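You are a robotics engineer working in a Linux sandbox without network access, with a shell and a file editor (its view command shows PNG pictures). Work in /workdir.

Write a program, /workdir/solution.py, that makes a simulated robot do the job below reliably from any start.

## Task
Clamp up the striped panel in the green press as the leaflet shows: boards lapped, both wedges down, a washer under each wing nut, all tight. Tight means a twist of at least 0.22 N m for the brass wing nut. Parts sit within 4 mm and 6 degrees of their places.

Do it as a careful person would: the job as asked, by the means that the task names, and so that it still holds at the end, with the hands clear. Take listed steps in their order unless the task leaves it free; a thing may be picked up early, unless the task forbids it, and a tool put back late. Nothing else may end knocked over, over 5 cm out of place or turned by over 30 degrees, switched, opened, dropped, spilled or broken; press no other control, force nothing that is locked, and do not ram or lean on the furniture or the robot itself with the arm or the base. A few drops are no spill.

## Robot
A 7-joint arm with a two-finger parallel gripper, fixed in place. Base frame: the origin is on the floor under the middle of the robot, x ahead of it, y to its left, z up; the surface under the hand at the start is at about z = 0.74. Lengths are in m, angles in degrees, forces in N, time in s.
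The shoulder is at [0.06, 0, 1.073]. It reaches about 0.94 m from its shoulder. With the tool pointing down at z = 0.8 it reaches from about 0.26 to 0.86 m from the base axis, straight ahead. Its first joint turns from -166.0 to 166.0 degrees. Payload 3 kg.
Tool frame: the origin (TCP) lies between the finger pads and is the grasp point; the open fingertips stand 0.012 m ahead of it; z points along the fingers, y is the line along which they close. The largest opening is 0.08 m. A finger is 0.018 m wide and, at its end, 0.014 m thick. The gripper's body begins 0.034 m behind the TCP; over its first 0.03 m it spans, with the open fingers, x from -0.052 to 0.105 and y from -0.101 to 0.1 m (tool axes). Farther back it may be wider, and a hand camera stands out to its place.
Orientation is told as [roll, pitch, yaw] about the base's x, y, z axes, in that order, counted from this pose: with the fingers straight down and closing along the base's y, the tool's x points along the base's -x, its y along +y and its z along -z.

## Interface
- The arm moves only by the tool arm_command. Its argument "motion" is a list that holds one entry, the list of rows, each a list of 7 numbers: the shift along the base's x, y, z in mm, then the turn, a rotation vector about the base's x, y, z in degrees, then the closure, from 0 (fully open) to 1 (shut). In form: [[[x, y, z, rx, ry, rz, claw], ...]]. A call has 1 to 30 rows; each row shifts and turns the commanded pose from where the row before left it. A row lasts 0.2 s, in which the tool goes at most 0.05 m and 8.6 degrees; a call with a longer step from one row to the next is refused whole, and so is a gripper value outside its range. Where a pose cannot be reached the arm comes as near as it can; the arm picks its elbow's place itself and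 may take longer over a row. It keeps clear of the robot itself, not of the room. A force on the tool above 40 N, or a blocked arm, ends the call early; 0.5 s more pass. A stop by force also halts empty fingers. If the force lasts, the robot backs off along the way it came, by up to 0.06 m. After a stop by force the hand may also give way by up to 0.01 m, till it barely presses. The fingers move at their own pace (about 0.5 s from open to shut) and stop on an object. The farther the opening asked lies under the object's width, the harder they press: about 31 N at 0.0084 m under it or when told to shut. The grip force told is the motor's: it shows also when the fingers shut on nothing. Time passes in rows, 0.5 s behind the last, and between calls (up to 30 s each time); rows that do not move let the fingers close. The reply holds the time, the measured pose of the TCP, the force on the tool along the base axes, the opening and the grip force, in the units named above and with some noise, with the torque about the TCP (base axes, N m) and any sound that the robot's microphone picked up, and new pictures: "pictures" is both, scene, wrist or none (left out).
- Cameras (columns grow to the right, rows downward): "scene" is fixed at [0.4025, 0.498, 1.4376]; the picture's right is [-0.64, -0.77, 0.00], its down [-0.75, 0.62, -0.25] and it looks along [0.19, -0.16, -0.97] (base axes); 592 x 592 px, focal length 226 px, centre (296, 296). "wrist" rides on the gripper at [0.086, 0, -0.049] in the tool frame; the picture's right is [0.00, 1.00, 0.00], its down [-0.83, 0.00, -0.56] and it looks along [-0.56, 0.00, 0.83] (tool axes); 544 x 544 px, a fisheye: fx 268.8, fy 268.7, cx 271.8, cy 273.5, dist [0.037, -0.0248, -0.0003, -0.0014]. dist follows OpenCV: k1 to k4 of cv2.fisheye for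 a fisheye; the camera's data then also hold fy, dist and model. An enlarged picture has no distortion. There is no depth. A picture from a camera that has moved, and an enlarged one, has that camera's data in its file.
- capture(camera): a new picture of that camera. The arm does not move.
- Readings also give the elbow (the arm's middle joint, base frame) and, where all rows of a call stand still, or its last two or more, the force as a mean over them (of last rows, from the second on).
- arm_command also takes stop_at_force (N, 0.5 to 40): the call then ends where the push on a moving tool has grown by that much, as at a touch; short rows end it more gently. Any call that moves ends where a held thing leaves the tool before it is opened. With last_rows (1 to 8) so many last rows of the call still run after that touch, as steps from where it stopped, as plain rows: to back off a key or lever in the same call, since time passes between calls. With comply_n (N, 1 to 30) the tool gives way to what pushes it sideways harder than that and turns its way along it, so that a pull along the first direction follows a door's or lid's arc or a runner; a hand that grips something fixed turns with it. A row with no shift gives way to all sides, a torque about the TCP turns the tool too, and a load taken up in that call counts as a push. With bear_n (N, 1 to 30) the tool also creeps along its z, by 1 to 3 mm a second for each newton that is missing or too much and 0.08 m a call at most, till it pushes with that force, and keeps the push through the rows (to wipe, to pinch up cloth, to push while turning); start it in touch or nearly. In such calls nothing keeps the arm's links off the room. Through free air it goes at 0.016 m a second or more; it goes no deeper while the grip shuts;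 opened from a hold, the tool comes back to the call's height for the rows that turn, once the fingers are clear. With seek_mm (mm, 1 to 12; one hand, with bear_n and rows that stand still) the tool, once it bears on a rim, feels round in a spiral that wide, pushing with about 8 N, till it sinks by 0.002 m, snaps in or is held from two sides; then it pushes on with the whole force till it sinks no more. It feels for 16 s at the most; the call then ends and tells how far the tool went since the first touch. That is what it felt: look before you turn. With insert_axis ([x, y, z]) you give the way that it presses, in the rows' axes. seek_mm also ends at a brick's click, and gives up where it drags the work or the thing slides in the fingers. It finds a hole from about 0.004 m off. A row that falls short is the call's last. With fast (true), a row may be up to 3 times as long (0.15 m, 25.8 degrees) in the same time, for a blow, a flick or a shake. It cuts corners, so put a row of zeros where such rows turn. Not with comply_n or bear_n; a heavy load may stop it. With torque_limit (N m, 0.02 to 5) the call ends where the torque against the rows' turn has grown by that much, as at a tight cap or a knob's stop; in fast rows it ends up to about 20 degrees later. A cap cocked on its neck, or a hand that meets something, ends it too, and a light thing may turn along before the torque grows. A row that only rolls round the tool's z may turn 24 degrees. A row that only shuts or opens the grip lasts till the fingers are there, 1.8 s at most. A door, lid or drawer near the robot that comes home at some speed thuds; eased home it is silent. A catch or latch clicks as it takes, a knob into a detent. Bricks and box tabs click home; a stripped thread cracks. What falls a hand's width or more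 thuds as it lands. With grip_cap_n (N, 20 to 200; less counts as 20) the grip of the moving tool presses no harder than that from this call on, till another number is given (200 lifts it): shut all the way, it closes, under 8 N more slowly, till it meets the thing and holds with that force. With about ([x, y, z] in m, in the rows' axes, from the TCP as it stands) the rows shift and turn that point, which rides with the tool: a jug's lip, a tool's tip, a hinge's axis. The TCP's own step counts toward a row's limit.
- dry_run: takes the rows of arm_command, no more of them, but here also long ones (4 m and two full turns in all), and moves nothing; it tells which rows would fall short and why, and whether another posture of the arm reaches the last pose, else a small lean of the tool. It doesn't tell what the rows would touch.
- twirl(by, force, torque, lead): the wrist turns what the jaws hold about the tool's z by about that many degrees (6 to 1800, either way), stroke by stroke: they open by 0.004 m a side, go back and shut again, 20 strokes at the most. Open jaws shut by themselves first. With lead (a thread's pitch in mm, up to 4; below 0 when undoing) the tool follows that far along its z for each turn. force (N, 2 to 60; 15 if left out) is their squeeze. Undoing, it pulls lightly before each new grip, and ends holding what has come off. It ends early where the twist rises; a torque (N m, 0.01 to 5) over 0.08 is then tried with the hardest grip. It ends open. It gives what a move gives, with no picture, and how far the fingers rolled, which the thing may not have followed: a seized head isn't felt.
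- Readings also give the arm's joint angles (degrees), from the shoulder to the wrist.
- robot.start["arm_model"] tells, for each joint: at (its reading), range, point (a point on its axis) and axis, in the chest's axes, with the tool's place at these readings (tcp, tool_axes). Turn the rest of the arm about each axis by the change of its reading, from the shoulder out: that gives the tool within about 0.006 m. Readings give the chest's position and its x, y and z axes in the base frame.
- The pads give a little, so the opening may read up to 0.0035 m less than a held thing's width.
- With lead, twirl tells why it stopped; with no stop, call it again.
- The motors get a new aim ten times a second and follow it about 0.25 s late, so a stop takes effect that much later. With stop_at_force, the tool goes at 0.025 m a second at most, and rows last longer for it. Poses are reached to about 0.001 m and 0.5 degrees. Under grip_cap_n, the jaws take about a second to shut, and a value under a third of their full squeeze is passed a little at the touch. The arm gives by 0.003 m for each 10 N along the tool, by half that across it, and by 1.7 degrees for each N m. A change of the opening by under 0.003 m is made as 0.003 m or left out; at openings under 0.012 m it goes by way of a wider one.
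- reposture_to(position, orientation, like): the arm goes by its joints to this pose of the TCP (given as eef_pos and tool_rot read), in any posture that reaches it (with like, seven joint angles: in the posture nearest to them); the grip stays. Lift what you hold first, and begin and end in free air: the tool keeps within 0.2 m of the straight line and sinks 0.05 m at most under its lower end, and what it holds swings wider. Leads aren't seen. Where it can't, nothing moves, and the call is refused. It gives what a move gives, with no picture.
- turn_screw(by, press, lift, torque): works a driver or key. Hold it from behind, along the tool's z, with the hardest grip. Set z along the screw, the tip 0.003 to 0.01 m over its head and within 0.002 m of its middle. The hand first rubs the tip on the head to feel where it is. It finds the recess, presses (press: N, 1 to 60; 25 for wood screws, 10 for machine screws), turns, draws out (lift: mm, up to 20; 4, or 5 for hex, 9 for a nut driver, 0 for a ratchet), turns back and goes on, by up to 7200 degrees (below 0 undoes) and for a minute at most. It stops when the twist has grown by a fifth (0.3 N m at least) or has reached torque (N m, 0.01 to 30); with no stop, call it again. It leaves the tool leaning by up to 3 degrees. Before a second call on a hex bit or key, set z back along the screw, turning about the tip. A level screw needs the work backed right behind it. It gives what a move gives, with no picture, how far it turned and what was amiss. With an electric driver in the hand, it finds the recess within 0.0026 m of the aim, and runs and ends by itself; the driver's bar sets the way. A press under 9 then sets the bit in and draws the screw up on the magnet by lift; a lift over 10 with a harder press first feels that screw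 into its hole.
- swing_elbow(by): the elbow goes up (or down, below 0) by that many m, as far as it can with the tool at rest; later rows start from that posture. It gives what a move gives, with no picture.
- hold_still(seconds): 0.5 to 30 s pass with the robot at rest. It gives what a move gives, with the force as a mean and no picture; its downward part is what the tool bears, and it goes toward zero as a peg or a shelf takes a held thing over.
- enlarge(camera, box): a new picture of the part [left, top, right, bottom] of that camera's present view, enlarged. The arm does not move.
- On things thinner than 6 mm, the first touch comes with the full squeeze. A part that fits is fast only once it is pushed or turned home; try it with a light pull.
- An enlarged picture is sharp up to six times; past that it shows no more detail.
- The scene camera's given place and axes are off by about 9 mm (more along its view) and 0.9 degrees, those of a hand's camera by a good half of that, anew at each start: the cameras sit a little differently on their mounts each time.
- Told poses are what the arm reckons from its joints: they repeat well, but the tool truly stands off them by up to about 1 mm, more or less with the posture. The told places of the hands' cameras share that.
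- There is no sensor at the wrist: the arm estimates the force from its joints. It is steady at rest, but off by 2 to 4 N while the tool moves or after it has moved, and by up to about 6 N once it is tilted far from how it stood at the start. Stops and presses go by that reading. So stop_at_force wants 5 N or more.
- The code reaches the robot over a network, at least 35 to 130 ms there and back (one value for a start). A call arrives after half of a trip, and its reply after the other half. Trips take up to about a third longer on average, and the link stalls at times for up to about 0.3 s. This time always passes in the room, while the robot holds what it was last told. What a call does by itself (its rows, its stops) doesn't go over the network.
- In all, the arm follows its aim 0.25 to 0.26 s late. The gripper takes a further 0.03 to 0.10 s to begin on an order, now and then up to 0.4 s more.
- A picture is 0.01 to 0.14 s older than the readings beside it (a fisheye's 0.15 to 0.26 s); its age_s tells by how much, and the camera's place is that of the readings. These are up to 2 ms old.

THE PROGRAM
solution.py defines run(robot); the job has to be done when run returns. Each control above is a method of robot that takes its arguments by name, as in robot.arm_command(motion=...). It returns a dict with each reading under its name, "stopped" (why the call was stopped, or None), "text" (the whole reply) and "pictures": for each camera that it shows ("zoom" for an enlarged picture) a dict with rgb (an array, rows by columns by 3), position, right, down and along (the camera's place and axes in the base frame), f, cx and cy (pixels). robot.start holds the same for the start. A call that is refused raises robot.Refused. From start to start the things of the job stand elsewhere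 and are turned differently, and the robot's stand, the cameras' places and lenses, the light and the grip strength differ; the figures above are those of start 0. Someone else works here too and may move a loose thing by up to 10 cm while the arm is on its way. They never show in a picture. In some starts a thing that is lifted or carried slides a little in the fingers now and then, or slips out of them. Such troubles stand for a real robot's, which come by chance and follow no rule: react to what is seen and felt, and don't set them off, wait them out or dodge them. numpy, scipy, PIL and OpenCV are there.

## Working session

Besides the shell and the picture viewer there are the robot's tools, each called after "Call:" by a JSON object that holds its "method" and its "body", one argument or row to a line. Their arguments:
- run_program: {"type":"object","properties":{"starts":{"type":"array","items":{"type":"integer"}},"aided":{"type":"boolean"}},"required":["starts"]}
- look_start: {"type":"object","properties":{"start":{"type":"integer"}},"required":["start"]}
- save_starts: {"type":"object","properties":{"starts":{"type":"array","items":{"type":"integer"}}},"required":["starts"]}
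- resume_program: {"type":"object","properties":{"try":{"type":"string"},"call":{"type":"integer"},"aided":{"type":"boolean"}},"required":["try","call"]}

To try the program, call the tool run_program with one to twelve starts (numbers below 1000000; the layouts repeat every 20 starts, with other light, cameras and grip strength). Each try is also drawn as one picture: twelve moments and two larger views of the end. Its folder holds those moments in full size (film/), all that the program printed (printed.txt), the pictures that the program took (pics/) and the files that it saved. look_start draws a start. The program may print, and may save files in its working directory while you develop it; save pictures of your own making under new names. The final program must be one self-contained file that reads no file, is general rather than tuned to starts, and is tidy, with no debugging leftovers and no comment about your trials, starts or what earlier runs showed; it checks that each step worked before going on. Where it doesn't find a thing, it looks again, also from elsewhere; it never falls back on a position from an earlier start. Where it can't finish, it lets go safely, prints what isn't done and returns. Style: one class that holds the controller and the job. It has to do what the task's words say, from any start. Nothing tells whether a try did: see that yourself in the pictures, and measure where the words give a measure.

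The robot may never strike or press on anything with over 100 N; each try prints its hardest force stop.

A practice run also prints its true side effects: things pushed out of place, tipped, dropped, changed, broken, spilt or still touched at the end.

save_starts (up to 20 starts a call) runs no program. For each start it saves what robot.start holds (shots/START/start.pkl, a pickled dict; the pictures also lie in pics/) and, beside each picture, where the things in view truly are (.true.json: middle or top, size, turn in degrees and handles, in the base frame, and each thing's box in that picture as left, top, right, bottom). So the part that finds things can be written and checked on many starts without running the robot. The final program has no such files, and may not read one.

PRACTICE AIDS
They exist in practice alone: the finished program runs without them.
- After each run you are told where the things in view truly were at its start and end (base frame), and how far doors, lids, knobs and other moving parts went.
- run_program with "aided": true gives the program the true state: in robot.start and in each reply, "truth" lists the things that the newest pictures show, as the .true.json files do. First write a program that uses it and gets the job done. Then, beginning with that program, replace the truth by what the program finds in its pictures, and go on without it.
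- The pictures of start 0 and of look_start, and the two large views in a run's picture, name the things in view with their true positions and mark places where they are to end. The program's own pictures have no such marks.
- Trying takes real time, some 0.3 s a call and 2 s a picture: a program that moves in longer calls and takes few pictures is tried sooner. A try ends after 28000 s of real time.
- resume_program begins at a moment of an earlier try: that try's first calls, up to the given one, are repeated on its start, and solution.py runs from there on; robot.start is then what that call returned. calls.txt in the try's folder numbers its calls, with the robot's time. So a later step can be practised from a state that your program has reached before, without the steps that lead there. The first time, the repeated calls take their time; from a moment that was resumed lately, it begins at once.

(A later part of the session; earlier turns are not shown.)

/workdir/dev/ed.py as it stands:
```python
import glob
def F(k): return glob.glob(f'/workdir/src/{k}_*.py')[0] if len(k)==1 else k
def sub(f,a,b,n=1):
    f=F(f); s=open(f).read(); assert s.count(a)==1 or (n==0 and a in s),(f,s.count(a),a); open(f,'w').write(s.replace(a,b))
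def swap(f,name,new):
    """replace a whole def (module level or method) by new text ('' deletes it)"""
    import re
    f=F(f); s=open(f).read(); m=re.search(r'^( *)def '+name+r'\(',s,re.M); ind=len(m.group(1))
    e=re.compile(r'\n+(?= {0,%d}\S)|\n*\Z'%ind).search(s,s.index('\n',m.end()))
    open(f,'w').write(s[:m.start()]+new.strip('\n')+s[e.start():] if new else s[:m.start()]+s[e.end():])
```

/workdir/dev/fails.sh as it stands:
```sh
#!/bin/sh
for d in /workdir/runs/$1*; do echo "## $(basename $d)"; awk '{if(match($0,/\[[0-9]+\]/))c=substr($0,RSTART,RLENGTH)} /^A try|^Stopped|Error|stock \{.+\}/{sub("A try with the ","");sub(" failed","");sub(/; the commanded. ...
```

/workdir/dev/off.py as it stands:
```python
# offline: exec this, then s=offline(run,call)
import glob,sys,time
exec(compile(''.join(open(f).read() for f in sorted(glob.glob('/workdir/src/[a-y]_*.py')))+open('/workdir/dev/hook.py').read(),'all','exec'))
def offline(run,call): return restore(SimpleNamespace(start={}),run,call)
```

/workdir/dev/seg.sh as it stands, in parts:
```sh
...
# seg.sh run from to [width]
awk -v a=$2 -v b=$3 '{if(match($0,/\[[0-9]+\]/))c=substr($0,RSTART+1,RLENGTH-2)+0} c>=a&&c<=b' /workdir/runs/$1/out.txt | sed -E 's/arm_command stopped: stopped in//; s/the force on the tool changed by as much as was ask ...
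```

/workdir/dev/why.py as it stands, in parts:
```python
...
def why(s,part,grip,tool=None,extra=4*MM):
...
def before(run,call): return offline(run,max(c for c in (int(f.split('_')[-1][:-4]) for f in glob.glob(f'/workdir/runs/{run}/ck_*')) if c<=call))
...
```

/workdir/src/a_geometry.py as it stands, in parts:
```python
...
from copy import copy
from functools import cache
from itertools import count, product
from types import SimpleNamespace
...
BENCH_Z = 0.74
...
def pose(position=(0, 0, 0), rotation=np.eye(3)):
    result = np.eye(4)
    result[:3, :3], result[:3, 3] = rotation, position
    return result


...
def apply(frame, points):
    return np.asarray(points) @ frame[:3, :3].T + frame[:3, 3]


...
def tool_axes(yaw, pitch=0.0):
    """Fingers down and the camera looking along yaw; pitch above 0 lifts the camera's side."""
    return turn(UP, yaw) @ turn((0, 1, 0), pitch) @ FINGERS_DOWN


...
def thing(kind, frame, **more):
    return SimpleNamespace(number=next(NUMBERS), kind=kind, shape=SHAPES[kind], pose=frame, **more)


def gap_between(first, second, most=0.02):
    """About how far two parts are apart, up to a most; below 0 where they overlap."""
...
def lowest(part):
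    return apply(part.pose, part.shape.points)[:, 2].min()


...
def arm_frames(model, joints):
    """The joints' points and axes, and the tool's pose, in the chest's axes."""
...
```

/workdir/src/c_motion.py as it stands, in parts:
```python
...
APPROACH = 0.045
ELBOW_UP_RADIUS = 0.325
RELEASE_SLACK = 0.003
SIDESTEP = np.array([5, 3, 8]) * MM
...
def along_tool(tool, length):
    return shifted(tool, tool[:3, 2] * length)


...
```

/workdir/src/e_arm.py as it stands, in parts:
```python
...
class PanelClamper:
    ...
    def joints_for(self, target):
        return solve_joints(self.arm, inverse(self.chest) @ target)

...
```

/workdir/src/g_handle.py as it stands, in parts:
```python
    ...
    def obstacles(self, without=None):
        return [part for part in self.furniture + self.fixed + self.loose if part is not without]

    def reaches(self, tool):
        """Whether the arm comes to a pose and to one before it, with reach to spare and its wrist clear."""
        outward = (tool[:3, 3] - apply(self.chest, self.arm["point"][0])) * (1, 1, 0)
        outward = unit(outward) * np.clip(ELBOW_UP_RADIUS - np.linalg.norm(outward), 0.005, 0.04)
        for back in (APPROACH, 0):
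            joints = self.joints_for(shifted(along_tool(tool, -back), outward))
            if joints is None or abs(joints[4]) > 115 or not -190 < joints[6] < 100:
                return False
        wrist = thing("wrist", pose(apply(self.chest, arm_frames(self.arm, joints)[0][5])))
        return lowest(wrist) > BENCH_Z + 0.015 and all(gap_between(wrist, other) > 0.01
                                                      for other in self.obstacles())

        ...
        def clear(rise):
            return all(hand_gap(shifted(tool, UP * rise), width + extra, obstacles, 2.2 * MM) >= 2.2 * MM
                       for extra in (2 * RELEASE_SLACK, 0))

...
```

Call:
{"method": "run_program", "body": {
  "starts": [26,28,52,53,21,30,56]
}}

```text
start 26: the program ran to its end; ended at 329 s after 213 calls; force stops 0; side effects: bp nut1 is still touched; picture: runs/032_start26/film.png
truly, at the start (base frame, m): walnut edge board middle [0.58, 0.294, 0.755], turned -97.0 degrees; pale lapped board middle [0.604, 0.485, 0.755], turned -97.0 degrees; walnut lapped board middle [0.4, 0.45, 0.755], turned -7.0 degrees; pale lapped board middle [0.588, 0.358, 0.755], turned -97.0 degrees; walnut lapped board middle [0.596, 0.421, 0.755], turned -97.0 degrees; pale edge board middle [0.456, 0.466, 0.755], turned 171.0 degrees; beech wedge middle [0.444, 0.257, 0.763], turned -95.0 degrees; beech wedge middle [0.401, 0.292, 0.774], turned -28.0 degrees; oak caul middle [0.452, -0.144, 0.756], turned -11.0 degrees; thick washer middle [0.433, -0.35, 0.758], turned -101.0 degrees; oak caul middle [0.443, -0.191, 0.756], turned -11.0 degrees; thick washer middle [0.472, -0.357, 0.758], turned -101.0 degrees; oak caul middle [0.434, -0.238, 0.756],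 turned -11.0 degrees; thick washer middle [0.511, -0.365, 0.758], turned -101.0 degrees; oak caul middle [0.425, -0.285, 0.756], turned -11.0 degrees; thick washer middle [0.549, -0.372, 0.758], turned -101.0 degrees
truly, at the end (base frame, m): walnut edge board middle [0.58, 0.294, 0.755], turned -97.0 degrees; pale lapped board middle [0.604, 0.485, 0.755], turned -97.0 degrees; walnut lapped board middle [0.4, 0.45, 0.755], turned -7.0 degrees; pale lapped board middle [0.588, 0.358, 0.755], turned -97.0 degrees; walnut lapped board middle [0.596, 0.421, 0.755], turned -97.0 degrees; pale edge board middle [0.456, 0.466, 0.755], turned 171.0 degrees; beech wedge middle [0.444, 0.257, 0.763], turned -95.0 degrees; beech wedge middle [0.401, 0.292, 0.774], turned -28.0 degrees; oak caul middle [0.452, -0.144, 0.756], turned -11.0 degrees; oak caul middle [0.443, -0.191, 0.756], turned -11.0 degrees; oak caul middle [0.434, -0.238, 0.756], turned -11.0 degrees; oak caul middle [0.425, -0.285, 0.756], turned -11.0 degrees; brass wing nut middle [0.261, -0.317, 0.759], turned 179.0 degrees; brass wing nut middle [0.249, -0.175, 0.817], turned -115.0 degrees; caul parts board middle [0.431, -0.252, 0.748], turned -101.0 degrees; panel press middle [0.486, 0.075, 0.781], turned -97.0 degrees
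failed tries 6 | <run_path>.Mishap: every try with the nut failed | == call 213 t=329 cpu=47 real=479 end

start 28: the program ran to its end; ended at 513 s after 312 calls; force stops 0; side effects: none; picture: runs/032_start28/film.png
truly, at the start (base frame, m): walnut edge board middle [0.093, 0.694, 0.755], turned -37.0 degrees; pale lapped board middle [-0.06, 0.81, 0.755], turned -37.0 degrees; walnut lapped board middle [-0.195, 0.668, 0.755], turned -133.0 degrees; pale lapped board middle [0.042, 0.733, 0.755], turned -37.0 degrees; walnut lapped board middle [-0.009, 0.771, 0.755], turned -37.0 degrees; pale edge board middle [-0.09, 0.671, 0.755], turned 53.0 degrees; beech wedge middle [0.013, 0.594, 0.774], turned -37.0 degrees; beech wedge middle [-0.048, 0.516, 0.774], turned 155.0 degrees; oak caul middle [0.36, 0.41, 0.748], turned -131.0 degrees; thick washer middle [0.554, 0.255, 0.758], turned -38.0 degrees; oak caul middle [0.417, 0.337, 0.756], turned 52.0 degrees; thick washer middle [0.578, 0.286, 0.758], turned -38.0 degrees; oak caul middle [0.455, 0.307, 0.756], turned 52.0 degrees; thick washer middle [0.602, 0.318, 0.758], turned -38.0 degrees; oak caul middle [0.492, 0.278, 0.756], turned 52.0 degrees; thick washer middle [0.626, 0.349, 0.758], turned -38.0 degrees
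truly, at the end (base frame, m): walnut edge board middle [0.093, 0.694, 0.755], turned -37.0 degrees; pale lapped board middle [-0.06, 0.81, 0.755], turned -37.0 degrees; walnut lapped board middle [-0.195, 0.668, 0.755], turned -133.0 degrees; pale lapped board middle [0.042, 0.733, 0.755], turned -37.0 degrees; walnut lapped board middle [-0.009, 0.771, 0.755], turned -37.0 degrees; pale edge board middle [-0.09, 0.671, 0.755], turned 53.0 degrees; beech wedge middle [0.013, 0.594, 0.774], turned -37.0 degrees; beech wedge middle [-0.048, 0.516, 0.774], turned 155.0 degrees; oak caul middle [0.36, 0.41, 0.748], turned -131.0 degrees; thick washer middle [0.554, 0.255, 0.758], turned -38.0 degrees; oak caul middle [0.417, 0.337, 0.756], turned 52.0 degrees; thick washer middle [0.578, 0.286, 0.758], turned -38.0 degrees; oak caul middle [0.455, 0.307, 0.756], turned 52.0 degrees; thick washer middle [0.602, 0.318, 0.758], turned -38.0 degrees; oak caul middle [0.492, 0.278, 0.756], turned 52.0 degrees; thick washer middle [0.626, 0.349, 0.758], turned -38.0 degrees
failed tries 1 | == call 312 t=513 cpu=83 real=736 board | == call 312 t=513 cpu=83 real=736 end

start 52: the program ran to its end; ended at 461 s after 295 calls; force stops 0; side effects: none; picture: runs/032_start52/film.png
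truly, at the start (base frame, m): walnut edge board middle [0.415, 0.607, 0.755], turned -57.0 degrees; pale lapped board middle [0.353, 0.796, 0.755], turned -65.0 degrees; walnut lapped board middle [0.158, 0.597, 0.755], turned -179.0 degrees; pale lapped board middle [0.38, 0.661, 0.755], turned -57.0 degrees; walnut lapped board middle [0.345, 0.715, 0.755], turned -57.0 degrees; pale edge board middle [0.235, 0.648, 0.755], turned 33.0 degrees; beech wedge middle [0.305, 0.541, 0.774], turned -57.0 degrees; beech wedge middle [0.253, 0.417, 0.751], turned -145.0 degrees; oak caul middle [0.594, 0.194, 0.756], turned 33.0 degrees; thick washer middle [0.723, 0.033, 0.758], turned -57.0 degrees; oak caul middle [0.62, 0.154, 0.756], turned 33.0 degrees; thick washer middle [0.756, 0.054, 0.758], turned -57.0 degrees; oak caul middle [0.646, 0.114, 0.756], turned 33.0 degrees; thick washer middle [0.789, 0.076, 0.758], turned -57.0 degrees; oak caul middle [0.673, 0.073, 0.756], turned 33.0 degrees; thick washer middle [0.822, 0.097, 0.758], turned -57.0 degrees
truly, at the end (base frame, m): walnut edge board middle [0.415, 0.607, 0.755], turned -57.0 degrees; pale lapped board middle [0.353, 0.796, 0.755], turned -65.0 degrees; walnut lapped board middle [0.158, 0.597, 0.755], turned -179.0 degrees; pale lapped board middle [0.38, 0.661, 0.755], turned -57.0 degrees; walnut lapped board middle [0.345, 0.715, 0.755], turned -57.0 degrees; pale edge board middle [0.235, 0.648, 0.755], turned 33.0 degrees; beech wedge middle [0.305, 0.541, 0.774], turned -57.0 degrees; beech wedge middle [0.238, 0.519, 0.774], turned -147.0 degrees; oak caul middle [0.594, 0.194, 0.756], turned 33.0 degrees; panel press middle [0.485, 0.38, 0.781], turned -57.0 degrees; lapped parts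 board middle [0.299, 0.646, 0.744], turned -57.0 degrees
failed tries 0 | == call 295 t=461 cpu=57 real=657 board | == call 295 t=461 cpu=57 real=657 end

start 53: the program ran to its end; ended at 498 s after 289 calls; force stops 0; side effects: none; picture: runs/032_start53/film.png
truly, at the start (base frame, m): walnut edge board middle [0.54, 0.332, 0.755], turned -91.0 degrees; pale lapped board middle [0.579, 0.527, 0.755], turned -101.0 degrees; walnut lapped board middle [0.346, 0.469, 0.755], turned -1.0 degrees; pale lapped board middle [0.542, 0.396, 0.755], turned -91.0 degrees; walnut lapped board middle [0.543, 0.46, 0.755], turned -91.0 degrees; pale edge board middle [0.416, 0.467, 0.755], turned -1.0 degrees; beech wedge middle [0.414, 0.278, 0.751], turned -163.0 degrees; beech wedge middle [0.27, 0.369, 0.751], turned 85.0 degrees; oak caul middle [0.461, -0.127, 0.756], turned 4.0 degrees; thick washer middle [0.497, -0.331, 0.758], turned -86.0 degrees; oak caul middle [0.465, -0.175, 0.756], turned 4.0 degrees; thick washer middle [0.536, -0.328, 0.758], turned -86.0 degrees; oak caul middle [0.469, -0.222, 0.756], turned 4.0 degrees; thick washer middle [0.575, -0.325, 0.758], turned -86.0 degrees; oak caul middle [0.472, -0.27, 0.756], turned 4.0 degrees; thick washer middle [0.615, -0.322, 0.758], turned -86.0 degrees
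truly, at the end (base frame, m): walnut edge board middle [0.54, 0.332, 0.755], turned -91.0 degrees; pale lapped board middle [0.579, 0.527, 0.755], turned -101.0 degrees; walnut lapped board middle [0.346, 0.469, 0.755], turned -1.0 degrees; pale lapped board middle [0.542, 0.396, 0.755], turned -91.0 degrees; walnut lapped board middle [0.543, 0.46, 0.755], turned -91.0 degrees; pale edge board middle [0.416, 0.467, 0.755], turned -1.0 degrees; beech wedge middle [0.414, 0.278, 0.751], turned -163.0 degrees; beech wedge middle [0.42, 0.341, 0.774], turned 88.0 degrees; oak caul middle [0.461, -0.127, 0.756], turned 4.0 degrees; oak caul middle [0.465, -0.175, 0.756], turned 4.0 degrees; oak caul middle [0.469, -0.222, 0.756], turned 4.0 degrees; oak caul middle [0.472, -0.27, 0.756], turned 4.0 degrees; brass wing nut middle [0.345, -0.333, 0.756], turned -86.0 degrees; brass wing nut middle [0.375, -0.332, 0.756], turned -87.0 degrees; brass wing nut middle [0.418, -0.336, 0.759], turned -86.0 degrees; brass wing nut middle [0.457, -0.334, 0.759], turned -86.0 degrees
failed tries 0 | == call 289 t=498 cpu=82 real=742 board | == call 289 t=498 cpu=82 real=742 end

start 21: the program ran to its end; ended at 375 s after 223 calls; force stops 0; side effects: none; picture: runs/032_start21/film.png
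truly, at the start (base frame, m): walnut edge board middle [0.494, 0.459, 0.755], turned -85.0 degrees; pale lapped board middle [0.479, 0.651, 0.755], turned -85.0 degrees; walnut lapped board middle [0.272, 0.636, 0.755], turned 3.0 degrees; pale lapped board middle [0.489, 0.523, 0.755], turned -85.0 degrees; walnut lapped board middle [0.484, 0.587, 0.755], turned -85.0 degrees; pale edge board middle [0.351, 0.614, 0.755], turned 4.0 degrees; beech wedge middle [0.382, 0.427, 0.774], turned -24.0 degrees; beech wedge middle [0.3, 0.362, 0.752], turned -104.0 degrees; oak caul middle [0.461, 0.021, 0.756], turned 6.0 degrees; thick washer middle [0.479, -0.196, 0.758], turned -86.0 degrees; oak caul middle [0.539, -0.025, 0.756], turned 3.0 degrees; thick washer middle [0.518, -0.193, 0.758], turned -86.0 degrees; oak caul middle [0.451, -0.088, 0.756], turned 4.0 degrees; thick washer middle [0.558, -0.191, 0.758], turned -86.0 degrees; oak caul middle [0.455, -0.136, 0.756], turned 4.0 degrees; thick washer middle [0.597, -0.188, 0.758], turned -86.0 degrees
truly, at the end (base frame, m): walnut edge board middle [0.494, 0.459, 0.755], turned -85.0 degrees; pale lapped board middle [0.479, 0.651, 0.755], turned -85.0 degrees; walnut lapped board middle [0.272, 0.636, 0.755], turned 3.0 degrees; pale lapped board middle [0.489, 0.523, 0.755], turned -85.0 degrees; walnut lapped board middle [0.484, 0.587, 0.755], turned -85.0 degrees; pale edge board middle [0.351, 0.614, 0.755], turned 4.0 degrees; beech wedge middle [0.382, 0.427, 0.774], turned -24.0 degrees; beech wedge middle [0.371, 0.485, 0.774], turned -175.0 degrees; oak caul middle [0.461, 0.021, 0.756], turned 6.0 degrees; oak caul middle [0.539, -0.025, 0.756], turned 3.0 degrees; oak caul middle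 [0.451, -0.088, 0.756], turned 4.0 degrees; oak caul middle [0.455, -0.136, 0.756], turned 4.0 degrees; brass wing nut middle [0.309, 0.481, 0.759], turned 95.0 degrees; brass wing nut middle [0.361, -0.204, 0.759], turned -86.0 degrees; lapped parts board middle [0.411, 0.549, 0.744], turned -85.0 degrees; panel press middle [0.449, 0.221, 0.781], turned -85.0 degrees
failed tries 1 | == call 223 t=375 cpu=42 real=545 board | == call 223 t=375 cpu=42 real=545 end

start 30: the program ran to its end; ended at 342 s after 213 calls; force stops 0; side effects: none; picture: runs/032_start30/film.png
truly, at the start (base frame, m): walnut edge board middle [0.219, 0.621, 0.755], turned -45.0 degrees; pale lapped board middle [0.049, 0.78, 0.751], turned -44.0 degrees; walnut lapped board middle [-0.034, 0.549, 0.755], turned -163.0 degrees; pale lapped board middle [0.174, 0.667, 0.755], turned -45.0 degrees; walnut lapped board middle [0.129, 0.712, 0.755], turned -45.0 degrees; pale edge board middle [0.035, 0.625, 0.755], turned 45.0 degrees; beech wedge middle [0.075, 0.503, 0.774], turned -112.0 degrees; beech wedge middle [0.067, 0.445, 0.774], turned -13.0 degrees; oak caul middle [0.476, 0.267, 0.756], turned 43.0 degrees; thick washer middle [0.631, 0.131, 0.758], turned -47.0 degrees; oak caul middle [0.508, 0.232, 0.756], turned 43.0 degrees; thick washer middle [0.66, 0.158, 0.758], turned -47.0 degrees; oak caul middle [0.541, 0.197, 0.756], turned 43.0 degrees; thick washer middle [0.689, 0.185, 0.758], turned -47.0 degrees; oak caul middle [0.574, 0.162, 0.756], turned 43.0 degrees; thick washer middle [0.718, 0.212, 0.758], turned -47.0 degrees
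truly, at the end (base frame, m): walnut edge board middle [0.219, 0.621, 0.755], turned -45.0 degrees; pale lapped board middle [0.047, 0.782, 0.751], turned -43.0 degrees; walnut lapped board middle [-0.034, 0.549, 0.755], turned -163.0 degrees; pale lapped board middle [0.174, 0.667, 0.755], turned -45.0 degrees; walnut lapped board middle [0.129, 0.712, 0.755], turned -45.0 degrees; pale edge board middle [0.035, 0.625, 0.755], turned 45.0 degrees; beech wedge middle [0.075, 0.503, 0.774], turned -112.0 degrees; beech wedge middle [0.067, 0.445, 0.774], turned -13.0 degrees; oak caul middle [0.476, 0.267, 0.756], turned 43.0 degrees; thick washer middle [0.631, 0.131, 0.758], turned -47.0 degrees; oak caul middle [0.508, 0.232, 0.756], turned 43.0 degrees; thick washer middle [0.66, 0.158, 0.758], turned -47.0 degrees; oak caul middle [0.541, 0.197, 0.756], turned 43.0 degrees; thick washer middle [0.689, 0.185, 0.758], turned -47.0 degrees; oak caul middle [0.574, 0.162, 0.756], turned 43.0 degrees; thick washer middle [0.718, 0.212, 0.758], turned -47.0 degrees
failed tries 2 | == call 213 t=342 cpu=45 real=478 board | == call 213 t=342 cpu=45 real=478 end

start 56: the program ran to its end; ended at 507 s after 303 calls; force stops 0; side effects: none; picture: runs/032_start56/film.png
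truly, at the start (base frame, m): walnut edge board middle [0.446, 0.492, 0.755], turned -96.0 degrees; pale lapped board middle [0.507, 0.726, 0.755], turned -87.0 degrees; walnut lapped board middle [0.235, 0.596, 0.755], turned 10.0 degrees; pale lapped board middle [0.441, 0.562, 0.755], turned -80.0 degrees; walnut lapped board middle [0.43, 0.625, 0.755], turned -80.0 degrees; pale edge board middle [0.304, 0.607, 0.755], turned 10.0 degrees; beech wedge middle [0.176, 0.462, 0.751], turned -83.0 degrees; beech wedge middle [0.279, 0.481, 0.774], turned -180.0 degrees; oak caul middle [0.443, 0.059, 0.756], turned 6.0 degrees; thick washer middle [0.485, -0.144, 0.758], turned -84.0 degrees; oak caul middle [0.448, 0.011, 0.756], turned 6.0 degrees; thick washer middle [0.524, -0.14, 0.758], turned -84.0 degrees; oak caul middle [0.453, -0.037, 0.756], turned 6.0 degrees; thick washer middle [0.563, -0.136, 0.758], turned -84.0 degrees; oak caul middle [0.447, -0.089, 0.756], turned -178.0 degrees; thick washer middle [0.603, -0.131, 0.758], turned -84.0 degrees
truly, at the end (base frame, m): walnut edge board middle [0.446, 0.492, 0.755], turned -96.0 degrees; pale lapped board middle [0.507, 0.726, 0.755], turned -87.0 degrees; walnut lapped board middle [0.235, 0.596, 0.755], turned 10.0 degrees; pale lapped board middle [0.441, 0.562, 0.755], turned -80.0 degrees; walnut lapped board middle [0.43, 0.625, 0.755], turned -80.0 degrees; pale edge board middle [0.304, 0.607, 0.755], turned 10.0 degrees; beech wedge middle [0.328, 0.484, 0.774], turned -81.0 degrees; beech wedge middle [0.279, 0.481, 0.774], turned -180.0 degrees; oak caul middle [0.447, -0.089, 0.756], turned -178.0 degrees; panel press middle [0.415, 0.264, 0.781], turned -81.0 degrees; lapped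 parts board middle [0.361, 0.581, 0.744], turned -80.0 degrees; clamped panel leaflet middle [0.706, 0.253, 0.873], turned -81.0 degrees
failed tries 0 | == call 303 t=507 cpu=61 real=714 board | == call 303 t=507 cpu=61 real=714 end
```

```bash
cd /workdir && dev/fails.sh 032 | cut -c1-200; for k in 26 53; do echo "#### $k"; sed -n '/stock {/,$p' runs/032_start$k/out.txt | sed -E 's/arm_command stopped: stopped in//; s/the force on the tool changed by as much as was aske/touch/; s/ +/ /g; s/\[ /[/g; s/ cpu [0-9.]+//' | grep -v "^==\|press moved\|File\|\^\^" | cut -c1-190 | head -42; done
```

```text
## 032_start21
[179] wedge: way row 23: the held thing left the tool
## 032_start26
[169] nut: the arm did not reach its goal. [189] [195] [201] [207] [213]
## 032_start28
[168] nut: the nut did not come up.
## 032_start30
[157] board: the fingers did not get round the lapped board.
[190] board: way row 1: the held thing left the tool
## 032_start52
## 032_start53
## 032_start56
#### 26
 plan nut [278.95 -200.08 -8.19] [123.5 0.3 -17.2] grip [0. 4.79 0.3 ] [-0. -60. 90.] slack 5.0 drop 0.5 risk 1.2 cost 44.9 to [397.82 -120.95 -0.19] [123.6 0.5 86. ]
 [166] extra: {'out of reach, approached as far as the arm can': 'row 7 (row 7: joint 4 at its end (1 is at the shoulder); short by 0.037 m and 5.0 degrees)'}
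 [169] extra: {'out of reach, approached as far as the arm can': 'row 11 (row 11: joint 4 at its end (1 is at the shoulder); short by 0.018 m and 0.0 degrees)'}
A try with the nut failed: the arm did not reach its goal.
 plan nut [278.51 -200.69 -8.19] [123.5 0.3 -17.2] grip [-0. 10.61 7.88] [0. 45. -90.] slack 3.2 drop 1.5 risk 1.8 cost 45.1 to [-250.36 -69.28 -0.22] [123.6 0.3 -90.1]
 [181] again [-0.26 -0.46 -0.22] rot 0.2 sup 0.75
 [186] extra: {'out of reach, approached as far as the arm can': 'row 1 (row 1: joint 4 at its end (1 is at the shoulder); short by 0.009 m and 0.0 degrees)'}
 [187] extra: {'out of reach, approached as far as the arm can': 'row 1 (row 1: joint 4 at its end (1 is at the shoulder); short by 0.034 m and 0.0 degrees)'}
 [188] extra: {'out of reach, approached as far as the arm can': 'row 1 (row 1: joint 4 at its end (1 is at the shoulder); short by 0.034 m and 0.0 degrees)'}
 [189] extra: {'out of reach, approached as far as the arm can': 'row 1 (row 1: joint 4 at its end (1 is at the shoulder); short by 0.033 m and 0.0 degrees)'}
A try with the nut failed: the arm did not reach its goal.
 [192] extra: {'out of reach, approached as far as the arm can': "row 1 (row 1: the arm would meet the robot's body; short by 0.018 m and 0.0 degrees)"}
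 [193] extra: {'out of reach, approached as far as the arm can': "row 1 (row 1: the arm would meet the robot's body; short by 0.019 m and 0.0 degrees)"}
 [194] extra: {'out of reach, approached as far as the arm can': "row 1 (row 1: the arm would meet the robot's body; short by 0.039 m and 0.0 degrees)"}
 [195] extra: {'out of reach, approached as far as the arm can': "row 1 (row 1: the arm would meet the robot's body; short by 0.039 m and 0.0 degrees)"}
A try with the nut failed: the arm did not reach its goal.
 [197] extra: {'out of reach, approached as far as the arm can': "row 1 (row 1: the arm would meet the robot's body; short by 0.006 m and 0.0 degrees)"}
 [198] extra: {'out of reach, approached as far as the arm can': "row 1 (row 1: the arm would meet the robot's body; short by 0.039 m and 0.0 degrees)"}
 [199] extra: {'out of reach, approached as far as the arm can': "row 1 (row 1: the arm would meet the robot's body; short by 0.039 m and 0.0 degrees)"}
 [200] extra: {'out of reach, approached as far as the arm can': "row 1 (row 1: the arm would meet the robot's body; short by 0.039 m and 0.0 degrees)"}
 [201] extra: {'out of reach, approached as far as the arm can': "row 1 (row 1: the arm would meet the robot's body; short by 0.039 m and 0.0 degrees)"}
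A try with the nut failed: the arm did not reach its goal.
 [203] extra: {'out of reach, approached as far as the arm can': "row 1 (row 1: the arm would meet the robot's body; short by 0.006 m and 0.0 degrees)"}
 [204] extra: {'out of reach, approached as far as the arm can': "row 1 (row 1: the arm would meet the robot's body; short by 0.039 m and 0.0 degrees)"}
 [205] extra: {'out of reach, approached as far as the arm can': "row 1 (row 1: the arm would meet the robot's body; short by 0.039 m and 0.0 degrees)"}
 [206] extra: {'out of reach, approached as far as the arm can': "row 1 (row 1: the arm would meet the robot's body; short by 0.039 m and 0.0 degrees)"}
 [207] extra: {'out of reach, approached as far as the arm can': "row 1 (row 1: the arm would meet the robot's body; short by 0.039 m and 0.0 degrees)"}
A try with the nut failed: the arm did not reach its goal.
 [209] extra: {'out of reach, approached as far as the arm can': "row 1 (row 1: the arm would meet the robot's body; short by 0.006 m and 0.0 degrees)"}
 [210] extra: {'out of reach, approached as far as the arm can': "row 1 (row 1: the arm would meet the robot's body; short by 0.039 m and 0.0 degrees)"}
 [211] extra: {'out of reach, approached as far as the arm can': "row 1 (row 1: the arm would meet the robot's body; short by 0.039 m and 0.0 degrees)"}
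 [212] extra: {'out of reach, approached as far as the arm can': "row 1 (row 1: the arm would meet the robot's body; short by 0.039 m and 0.0 degrees)"}
 [213] extra: {'out of reach, approached as far as the arm can': "row 1 (row 1: the arm would meet the robot's body; short by 0.039 m and 0.0 degrees)"}
A try with the nut failed: the arm did not reach its goal.
Traceback (most recent call last):
<run_path>.Mishap: every try with the nut failed
#### 53
 plan nut [466.1 -100.01 -7.69] [124.1 0.3 93.6] grip [-0. 7.55 5.1 ] [-0. 57. -90.] slack 5.0 drop 0.5 risk 0.6 cost 40.8 to [409.08 -105.97 -0.04] [124.2 0.3 -177. ]
 plan nut [476.06 -171.04 -7.79] [124. 0.3 90.3] grip [-0. 7.55 5.1 ] [-0. 57. -90.] slack 5.0 drop 0.5 risk 0.7 cost 41.0 to [409.08 -105.97 -0.06] [124.1 0.3 -177. ]
 [149] again [0.15 0.04 -0.25] rot 0.2 sup 0.80
 [157] in hand [0.37 -0.03 -0.49] [-0.01 -1.15 0.02] sup [0.86 0.86 0.86 0.67 0.86 0.86] open 39.4 
[166] nut20 nut [408.99 -105.65 -0.62] [124. -0.4 -177.1] sup 0.64 
 plan nut [408.99 -105.65 -0.62] [124. -0.4 -177.1] grip [-0. 7.55 5.1 ] [-0. 57. -90.] slack 5.0 drop 0.5 risk 1.5 cost 41.6 to [409.08 -105.97 -0.02] [124. -0.4 -177. ]
 plan nut [476.06 -171.04 -7.79] [124. 0.3 90.3] grip [-0. 7.55 5.1 ] [-0. 57. -90.] slack 5.0 drop 0.5 risk 0.7 cost 41.5 to [410.65 -135.92 -0.05] [124.1 0.3 -177. ]
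 [171] again [0.31 0.11 -0.26] rot 0.3 sup 0.84
 [179] in hand [-0.43 -0.17 -0.12] [-0.07 -0.57 -0.02] sup [0.75 0.75 0.75 0.75 0.75 0.75] open 39.4 
 [180] row 10: the force on the tool changed by as much as was ask [0.3478, -0.3327, 0.762] [0.4, 1.2, 1.8] [-0.2, 0.14, 0.26] 0.0394
[188] nut21 nut [410.08 -135.9 -0.61] [123.9 -0.3 -176.8] sup 0.61 
 plan nut [410.08 -135.9 -0.61] [123.9 -0.3 -176.8] grip [-0. 7.55 5.1 ] [-0. 57. -90.] slack 5.0 drop 0.5 risk 1.4 cost 42.1 to [410.65 -135.92 -0.06] [123.9 -0.3 -177. ]
 plan nut [408.99 -105.65 -0.62] [124. -0.4 -177.1] grip [-0. 7.55 5.1 ] [-0. 57. -90.] slack 5.0 drop 0.5 risk 1.5 cost 43.1 to [-264.19 -65.32 -0.27] [124. -0.4 -92. ]
 [191] again [-0.05 -0.38 0.21] rot 0.3 sup 0.81
 [199] in hand [0.44 -0.13 0.68] [-0.2 -0.54 0.22] sup [0.73 0.74 0.74 0.74 0.74 0.74] open 39.0 
[208] nut22 nut [410.52 -136.03 -0.86] [123.9 -0.4 -177.1] sup 0.60 
 plan nut [410.52 -136.03 -0.86] [123.9 -0.4 -177.1] grip [-0. 7.55 5.1 ] [-0. 57. -90.] slack 5.0 drop 0.5 risk 1.7 cost 42.3 to [410.65 -135.92 -0.05] [123.9 -0.4 -177. ]
 plan nut [408.99 -105.65 -0.62] [124. -0.4 -177.1] grip [-0. 7.55 5.1 ] [-0. 57. -90.] slack 5.0 drop 0.5 risk 1.5 cost 43.1 to [-264.19 -65.32 -0.27] [124. -0.4 -92. ]
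 [211] again [-0.39 -0.43 0.32] rot 0.3 sup 0.81
 [219] in hand [0.05 -0.04 -0.14] [-0.07 -0.19 0.03] sup [0.75 0.75 0.75 0.75 0.75 0.75] open 39.4 
[228] nut23 nut [409.47 -135.54 -0.42] [123.8 -0.5 -177. ] sup 0.59 
 plan nut [409.47 -135.54 -0.42] [123.8 -0.5 -177. ] grip [-0. 7.55 5.1 ] [-0. 57. -90.] slack 3.2 drop 0.5 risk 1.3 cost 41.9 to [410.65 -135.92 -0.04] [123.8 -0.5 -177. ]
 plan nut [408.99 -105.65 -0.62] [124. -0.4 -177.1] grip [-0. 7.55 5.1 ] [-0. 57. -90.] slack 5.0 drop 0.5 risk 1.5 cost 43.1 to [-264.19 -65.32 -0.27] [124. -0.4 -92. ]
 [231] again [-0.92 -1.08 -0.02] rot 0.2 sup 0.79
 [239] in hand [0.3 0.07 -0.34] [0.12 -0.67 -0.09] sup [0.74 0.73 0.73 0.73 0.73 0.73] open 39.4 
[248] nut24 nut [409.71 -136.76 -0.58] [123.9 -0.5 -177.3] sup 0.59 
 plan nut [409.71 -136.76 -0.58] [123.9 -0.5 -177.3] grip [-0. 7.55 5.1 ] [-0. 57. -90.] slack 5.0 drop 0.5 risk 1.5 cost 42.1 to [410.65 -135.92 -0.01] [123.9 -0.5 -177. ]
 plan nut [408.99 -105.65 -0.62] [124. -0.4 -177.1] grip [-0. 7.55 5.1 ] [-0. 57. -90.] slack 5.0 drop 0.5 risk 1.5 cost 43.1 to [-264.19 -65.32 -0.27] [124. -0.4 -92. ]
 [251] again [-0.63 -0.46 0.14] rot 0.3 sup 0.80
 [259] in hand [0.38 -0.14 -0.24] [0.03 -0.37 -0.09] sup [0.76 0.76 0.76 0.76 0.76 0.76] open 39.0 
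[268] nut25 nut [410.52 -135.81 -0.83] [124. -0.3 -176.7] sup 0.59 
 plan wedge [-291.49 -200.07 -8.17] [90.1 -0.5 -5.1] grip [-0. 6.43 19.66] [-180. 40. 90.] slack 5.0 drop 0.0 risk 2.0 cost 9.7 to [-263.67 -50.33 14.64] [-0. -0. -2.]
 [272] again [0.88 0.57 0.15] rot 0.3 sup 0.83
 [280] in hand [0.03 -0.16 0.64] [0.23 -1.09 -0.24] sup [0.88 0.88 0.64 0.78 0.71 0.88] open 25.4 
[289] wedge26 wedge [-262.41 -50.18 14.51] [0.1 -0. 177.7] sup 0.90 
 plan wedge [-199.82 -56.99 -7.76] [89.9 0.9 106.2] none
NOPLAN wedge
upright board
```

```bash
cd /workdir && cat > dev/after.sh <<'EOF'
#!/bin/sh
sed -n '/stock {/,$p' /workdir/runs/$1/out.txt | sed -E 's/arm_command stopped: stopped in//; s/the force on the tool changed by as much as was aske?/touch/; s/ +/ /g; s/\[ /[/g; s/ cpu [0-9.]+//; s/sup \[([0-9.]+) [^]]*\]/sup \1/; s/([0-9])\.[0-9]+([] ].* grip)/\1\2/g' | grep -v "^==\|press moved\|File\|\^\^\|again" | cut -c1-${2:-180}
EOF
chmod +x dev/after.sh; for k in 28 52 56 21 30; do echo "#### $k"; dev/after.sh 032_start$k; done; python3 - <<'EOF'
exec(open('/workdir/dev/why.py').read())
s=before('032_start26',999); print(s.reading['joint angles'],s.reading['eef_pos'],s.reading['tool_rot'],s.arm['range'])
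EOF
```

```text
#### 28
 plan nut [470 93.32 -9.46] [-89.6 -20.5 -78.7] grip [2.02 -5.55 11.04] [-180. -80. 110.] slack 5.0 drop 5.5 risk 1.1 cost 22.1 to [415. -56. -1.89] [-26.7 -9.2 72.2]
 [168] row 2: touch [0.6566, 0.2894, 0.7631] [-1.4, -0.1, 13.8] [-0.04, 0.18, 0.01] 0.0168
A try with the nut failed: the nut did not come up.
[192] nut22 nut [460.51 82. -12.93] [-0.5 0.2 70.2] sup 0.63 
 plan nut [474 -40.85 -7.33] [124. 0.3 85.2] grip [-0. 7.55 5.1 ] [-0. 57. -90.] slack 5.0 drop 0.5 risk 0.2 cost 39.8 to [415.37 -55.49 -0.17] [124.2 0.3 -180. ]
 [203] in hand [0.07 -0.17 0.37] [-0.38 -0.12 0.19] sup 0.86 open 39.1 
 [204] row 10: touch [0.5145, 0.2155, 0.763] [0.0, -1.3, 2.6] [0.15, 0.06, 0.02] 0.0391
[212] nut23 nut [415.61 -54.86 0.23] [-124.1 0.4 -0.1] sup 0.67 
 plan nut [415 -54.86 0.23] [-124.1 0.4 -0.1] grip [-0. -7.55 5.1 ] [0. 57. 90.] slack 5.0 drop 0.5 risk 0.7 cost 40.1 to [415.37 -55.49 -0.09] [-124.1 0.4 0. ]
 [223] in hand [-0.59 -0.04 0.65] [0.13 -0.22 -0.08] sup 0.87 open 38.9 
[232] nut24 nut [415.54 -54.2 0.09] [124.1 -0.5 -179.8] sup 0.68 
 plan nut [415 -54.2 0.09] [124.1 -0.5 -179.8] grip [-0. 7.55 5.1 ] [-0. 57. -90.] slack 5.0 drop 0.5 risk 0.9 cost 40.3 to [415.37 -55.49 -0.06] [124.1 -0.5 -180. ]
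 [243] in hand [0.84 -0.13 0.06] [-0.06 0.05 0.01] sup 0.86 open 39.1 
[252] nut25 nut [415.6 -54.89 0.02] [124.1 -0.5 -179.8] sup 0.67 
 plan nut [415 -54.89 0.02] [124.1 -0.5 -179.8] grip [-0. 7.55 5.1 ] [-0. 57. -90.] slack 5.0 drop 0.5 risk 0.9 cost 40.4 to [415.37 -55.49 -0.07] [124.1 -0.5 -180. ]
 [263] in hand [0.68 -0.08 -0.5 ] [-0.09 -0.25 0.03] sup 0.86 open 39.1 
[272] nut26 nut [415.75 -55.12 0.06] [124.1 -0.4 179.8] sup 0.69 
 plan nut [415 -55.12 0.06] [124.1 -0.4 179.8] grip [-0. 7.55 5.1 ] [-0. 57. -90.] slack 5.0 drop 0.5 risk 0.8 cost 40.3 to [415.37 -55.49 -0.09] [124.1 -0.4 -180. ]
 [283] in hand [0.73 -0.1 0.12] [-0.2 -0.15 0.1 ] sup 0.86 open 39.1 
[292] nut27 nut [414.77 -54.9 -0.18] [124.1 -0.4 -179.9] sup 0.68 
 plan nut [414 -54.9 -0.18] [124.1 -0.4 -179.9] grip [-0. 7.55 5.1 ] [-0. 57. -90.] slack 5.0 drop 0.5 risk 1.0 cost 40.5 to [415.37 -55.49 -0.1 ] [124.1 -0.4 -180. ]
 [303] in hand [1.01 -0.01 0.31] [-0.17 -0.06 0.11] sup 0.87 open 39.1 
[312] nut28 nut [414.33 -55.8 -0.07] [124.1 -0.4 179.7] sup 0.68 
upright wedge
upright board
#### 52
 plan nut [476 130.31 -7.66] [124. 0.7 69.5] grip [-0. 10.48 7.33] [0. 42. -90.] slack 3.2 drop 1.0 risk 2.2 cost 45.8 to [413. -144. 0.48] [124.1 0.8 179.9]
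 [166] in hand [-0.53 -0.4 1.34] [-0.23 -4.98 0.13] sup 0.38 open 39.1 SLID
[175] nut21 nut [412.57 -144.88 0.47] [124.1 -0.6 -179.3] sup 0.71 
 plan nut [412 -144.88 0.47] [124.1 -0.6 -179.3] grip [-0. 7.55 5.1 ] [-0. 57. -90.] slack 5.0 drop 0.5 risk 1.0 cost 41.1 to [413. -144. 0.46] [124.1 -0.6 180. ]
 [186] in hand [0.93 -0.1 0.54] [0.21 -0.35 -0.16] sup 0.78 open 39.1 
[195] nut22 nut [411.89 -143.69 0.15] [124.1 -0.6 179.9] sup 0.72 
 plan nut [411 -143.69 0.15] [124.1 -0.6 179.9] grip [-0. 7.55 5.1 ] [-0. 57. -90.] slack 3.2 drop 0.5 risk 1.3 cost 41.4 to [413. -144. 0.46] [124.1 -0.6 180. ]
 [206] in hand [0.64 -0.14 -0.12] [0.16 -0.35 -0.14] sup 0.79 open 39.1 
[215] nut23 nut [412.46 -144.28 0.2 ] [124. -0.6 179.9] sup 0.72 
 plan nut [412 -144.28 0.2 ] [124. -0.6 179.9] grip [-0. 7.55 5.1 ] [-0. 57. -90.] slack 5.0 drop 0.5 risk 1.3 cost 41.4 to [413. -144. 0.46] [124. -0.6 180. ]
 [226] in hand [0.08 0.02 0.61] [0.35 -0.61 -0.27] sup 0.79 open 39.1 
[235] nut24 nut [412.25 -143.56 0.16] [124.1 -0.7 179.8] sup 0.72 
 plan nut [412 -143.56 0.16] [124.1 -0.7 179.8] grip [-0. 7.55 5.1 ] [-0. 57. -90.] slack 5.0 drop 0.5 risk 1.4 cost 41.5 to [413. -144. 0.49] [124.1 -0.7 180. ]
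 [246] in hand [-0.12 -0.07 0.76] [0.04 -0.6 -0.04] sup 0.83 open 39.1 
[255] nut25 nut [411.66 -144.42 0.3 ] [124.1 -0.5 179.3] sup 0.72 
 plan nut [411 -144.42 0.3 ] [124.1 -0.5 179.3] grip [-0. 7.55 5.1 ] [-0. 57. -90.] slack 3.2 drop 0.5 risk 1.2 cost 41.3 to [413. -144. 0.45] [124.1 -0.5 180. ]
 [266] in hand [-0.64 -0.06 0.6 ] [-0. 0.43 -0.02] sup 0.81 open 39.1 
[275] nut26 nut [412.33 -144.59 0.19] [124. -0.7 179.9] sup 0.71 
 plan wedge [-157 -174.79 -7.83] [-89.8 -0.6 -87.9] grip [0. -6.58 14.39] [180. -70. 90.] slack 5.0 drop 6.0 risk 0.7 cost 9.8 to [-250.02 -131. 14.95] [-3.9 -0. -90. ]
 [286] in hand [-0.93 -0.11 1.31] [-0.01 -0.53 0.13] sup 0.7 open 24.5 SLID
[295] wedge27 wedge [-250.96 -131.34 14.75] [-0. 0.3 89.9] sup 0.97 
upright wedge
upright board
#### 56
 plan nut [457 -168.21 -7.43] [123.8 0.4 85.9] grip [-0. 7.55 5.1 ] [-0. 57. -90.] slack 5.0 drop 0.5 risk 0.2 cost 41.9 to [397.78 -150.36 -0.29] [123.9 0.5 176.5]
 [167] in hand [-0.09 -0.07 0.77] [-0.01 -0.45 -0.01] sup 0.83 open 38.8 
 [168] row 10: touch [0.3355, -0.152, 0.7636] [0.0, -0.3, 0.5] [-0.03, 0.11, 0.1] 0.0388
[176] nut21 nut [398.05 -150.87 0.09] [124. -0.4 176.6] sup 0.74 
 plan nut [398 -150.87 0.09] [124. -0.4 176.6] grip [-0. 7.55 5.1 ] [-0. 57. -90.] slack 5.0 drop 0.5 risk 0.6 cost 42.2 to [397.78 -150.36 -0.25] [124. -0.4 176.5]
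 [189] in hand [0.46 -0.1 0.44] [0.03 0.11 -0.04] sup 0.83 open 39.1 
 [190] row 10: touch [0.336, -0.1517, 0.763] [0.9, 0.1, 1.1] [-0.19, 0.21, 0.2] 0.0391
[198] nut22 nut [397.64 -151.02 0.06] [124. -0.4 176.8] sup 0.74 
 plan nut [397 -151.02 0.06] [124. -0.4 176.8] grip [-0. 7.55 5.1 ] [-0. 57. -90.] slack 5.0 drop 0.5 risk 0.6 cost 42.2 to [397.78 -150.36 -0.25] [124. -0.4 176.5]
 [209] in hand [-0.18 -0.14 0.03] [0.05 0.7 -0.03] sup 0.82 open 39.1 
 [210] row 10: touch [0.3351, -0.1514, 0.7627] [-0.9, -0.3, 1.7] [-0.06, -0.09, 0.12] 0.0391
[218] nut23 nut [397.19 -150.92 -0.03] [124.1 -0.4 176.7] sup 0.74 
 plan nut [397 -150.92 -0.03] [124.1 -0.4 176.7] grip [-0. 7.55 5.1 ] [-0. 57. -90.] slack 5.0 drop 0.5 risk 0.8 cost 42.3 to [397.78 -150.36 -0.24] [124.1 -0.4 176.5]
 [229] in hand [-0.17 -0.01 0.1 ] [0.03 0.4 -0.02] sup 0.84 open 39.1 
 [230] row 11: touch [0.3362, -0.1512, 0.7626] [-0.4, 0.4, 0.1] [-0.03, 0.17, 0.18] 0.0391
[238] nut24 nut [397.29 -149.72 0.02] [123.9 -0.3 176.1] sup 0.74 
 plan nut [397 -149.72 0.02] [123.9 -0.3 176.1] grip [-0. 7.55 5.1 ] [-0. 57. -90.] slack 5.0 drop 0.5 risk 0.6 cost 42.2 to [397.78 -150.36 -0.29] [123.9 -0.3 176.5]
 [251] in hand [0.71 -0.05 0.28] [-0.05 0.83 0.03] sup 0.85 open 39.1 
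 [252] row 10: touch [0.3365, -0.152, 0.7629] [-0.7, 1.9, 1.0] [-0.23, -0.03, 0.13] 0.0391
[260] nut25 nut [398.1 -150.65 0.1 ] [124. -0.4 176.5] sup 0.75 
 plan nut [398 -150.65 0.1 ] [124. -0.4 176.5] grip [-0. 7.55 5.1 ] [-0. 57. -90.] slack 5.0 drop 0.5 risk 0.6 cost 42.1 to [397.78 -150.36 -0.25] [124. -0.4 176.5]
 [271] in hand [-0. 0.05 0.73] [0.09 -0.09 -0.05] sup 0.84 open 38.8 
 [272] row 10: touch [0.3353, -0.1514, 0.7634] [-1.9, -0.1, 0.6] [-0.07, -0.19, 0.08] 0.0391
[280] nut26 nut [397.43 -151.34 -0.02] [124. -0.4 176.4] sup 0.75 
 plan wedge [-232 -205.42 -8.13] [90. -1.2 -1.8] grip [-0. 6.43 19.66] [-180. 40. 90.] slack 5.0 drop 0.0 risk 1.7 cost 9.6 to [-231.02 -50.01 13.93] [0. -0.1 0. ]
 [292] in hand [-0.41 0.04 0.86] [-0.08 2.86 0.08] sup 0.63 open 25.1 SLID
[301] wedge27 wedge [-230.92 -52.27 14.85] [0.2 0. 179.7] sup 0.92 
upright wedge
upright board
#### 21
 plan nut [452 -166.83 -10.19] [0.5 -31.6 178.3] grip [0. 0. 10.5] [180. 0. -0.] slack 5.0 drop 0.0 risk 1.1 cost 4.9 to [-269.76 -116.53 -5.66] [0. 0.1 -0.5]
 [162] in hand [-0.63 -0.12 0.19] [-0.11 -0.62 0.16] sup 0.65 open 18.0 
[171] nut20 nut [-270.29 -117.32 -6.3 ] [-0.2 -0.1 -0.3] sup 0.76 
upright nut
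 plan wedge [-152 -136.61 -6.82] [-31.9 85.9 -50.7] grip [-10. 0. 0.] [-90. 0. -90.] slack 5.0 drop 2.5 risk 0.1 cost 46.2 to [-254.23 -56.66 0.93] [-30.5 85.9 59. ]
 [179] row 23: the held thing left the tool; the commanded pose is [0.3706, 0.4705, 0.8103] [-0.4, 0.2, -0.2] [0.13, -0.19, -0.03] 0.0
A try with the wedge failed: the arm was stopped on its way: stopped in row 23: the held thing left the tool; the commanded pose is now the measured one.
[202] wedge21 wedge [-253.47 -53.62 0.75] [-10.2 86.4 79. ] sup 0.93 
 plan wedge [-253 -53.62 0.75] [-10.2 86.4 79. ] grip [-4.95 0. 16.95] [180. 45. 180.] slack 2.0 drop 1.0 risk 2.9 cost 11.0 to [-269.01 -56.04 15.51] [-0.1 4. -90.6]
 [214] in hand [-0.23 0.05 0.51] [-0.14 1.15 0.12] sup 0.59 open 22.0 SLID
[223] wedge22 wedge [-268.8 -55.07 15.02] [0.1 -0. -90.5] sup 0.86 
upright wedge
upright board
#### 30
upright nut
upright wedge
 plan lapped board [-446 55.44 -8.24] [-0. -28.8 0.5] grip [0.46 -30. 7.43] [162. 0. -90.] slack 3.2 drop 5.0 risk 2.5 cost 14.9 to [-401.64 48.26 -4.55] [-0. -8.1 -1. ]
 [157] row 9: touch [0.0261, 0.7602, 0.7605] [0.2, -0.8, 1.7] [0.05, -0.06, 0.09] 0.0438
A try with the board failed: the fingers did not get round the lapped board.
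[180] board21 lapped board [-445.24 56.3 -8.44] [-0.1 -28.8 0.4] sup 0.59 
 plan lapped board [-445 56.3 -8.44] [-0.1 -28.8 0.4] grip [0.46 -30. 7.43] [-162. 0. 90.] slack 3.2 drop 5.0 risk 2.7 cost 15.1 to [-401.08 49.03 -4.55] [0. -7.9 178.9]
 [190] row 1: the held thing left the tool; the commanded pose is [0.026, 0.7598, 0.7833] [-0.1, 0.3, 1.3] [0.02, 0.2, 0.01] 0.0
A try with the board failed: the arm was stopped on its way: stopped in row 1: the held thing left the tool; the commanded pose is now the measured one.
[213] board22 lapped board [-448.23 56.75 -9.98] [0.2 -23.7 0.6] sup 0.65 
 plan lapped board [-448.23 56.75 -9.98] [0.2 -23.7 0.6] none
NOPLAN board
[-163.6, 18.5, 107.7, 172.4, -46.1, 32.9, -165.8] [0.2416, -0.1718, 0.823] [-0.1, -11.4, 155.7] [[-164.  164.]
 [ -99.   99.]
 [-164.  164.]
 [   6.  174.]
 [-164.  164.]
 [ -33.  179.]
 [-209.  119.]]
```

```bash
cd /workdir && cat > /tmp/e8.py <<'EOF'
exec(open('/workdir/dev/ed.py').read())
sub('c','ELBOW_UP_RADIUS = 0.325\n','')
sub('a','from functools import cache\nfrom itertools import count, product','from itertools import count, islice, product')
swap('g','reaches','''
    def reaches(self, tool):
        """Whether the arm comes to a pose and to one before it, with reach to spare and its wrist clear."""
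        for back in (APPROACH, 0):
            joints = self.joints_for(along_tool(tool, -back))
            if joints is None or joints[3] < 33 or abs(joints[4]) > 115 or not -190 < joints[6] < 100:
                return False
        wrist = thing("wrist", pose(apply(self.chest, arm_frames(self.arm, joints)[0][5])))
        return lowest(wrist) > BENCH_Z + 0.015 and all(gap_between(wrist, other) > 0.01
                                                      for other in self.obstacles())
''')
EOF
python3 - <<'EOF'
exec(open('/workdir/dev/why.py').read())
s=before('032_start26',999)
for r in np.arange(.83,.9,.005):
    j=s.joints_for(pose((r,0,.80),tool_axes(0))); print('%.3f'%r,None if j is None else j[3].round(),end='; ')
print()
for z in (.76,.8,.85,.9,.95,1.0): print(z,[r.round(3) for r in np.arange(.3,.9,.005) if s.joints_for(pose((r,0,z),tool_axes(0))) is not None][::999], [r.round(3) for r in np.arange(.9,.7,-.005) if s.joints_for(pose((r,0,z),tool_axes(0))) is not None][0])
EOF
```

```text
0.830 62.0; 0.835 60.0; 0.840 57.0; 0.845 54.0; 0.850 50.0; 0.855 46.0; 0.860 40.0; 0.865 None; 0.870 None; 0.875 None; 0.880 None; 0.885 None; 0.890 None; 0.895 None; 0.900 None; 
0.76 [np.float64(0.355)] 0.86
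0.8 [np.float64(0.37)] 0.86
0.85 [np.float64(0.38)] 0.865
0.9 [np.float64(0.38)] 0.865
0.95 [np.float64(0.365)] 0.86
1.0 [np.float64(0.335)] 0.855
```

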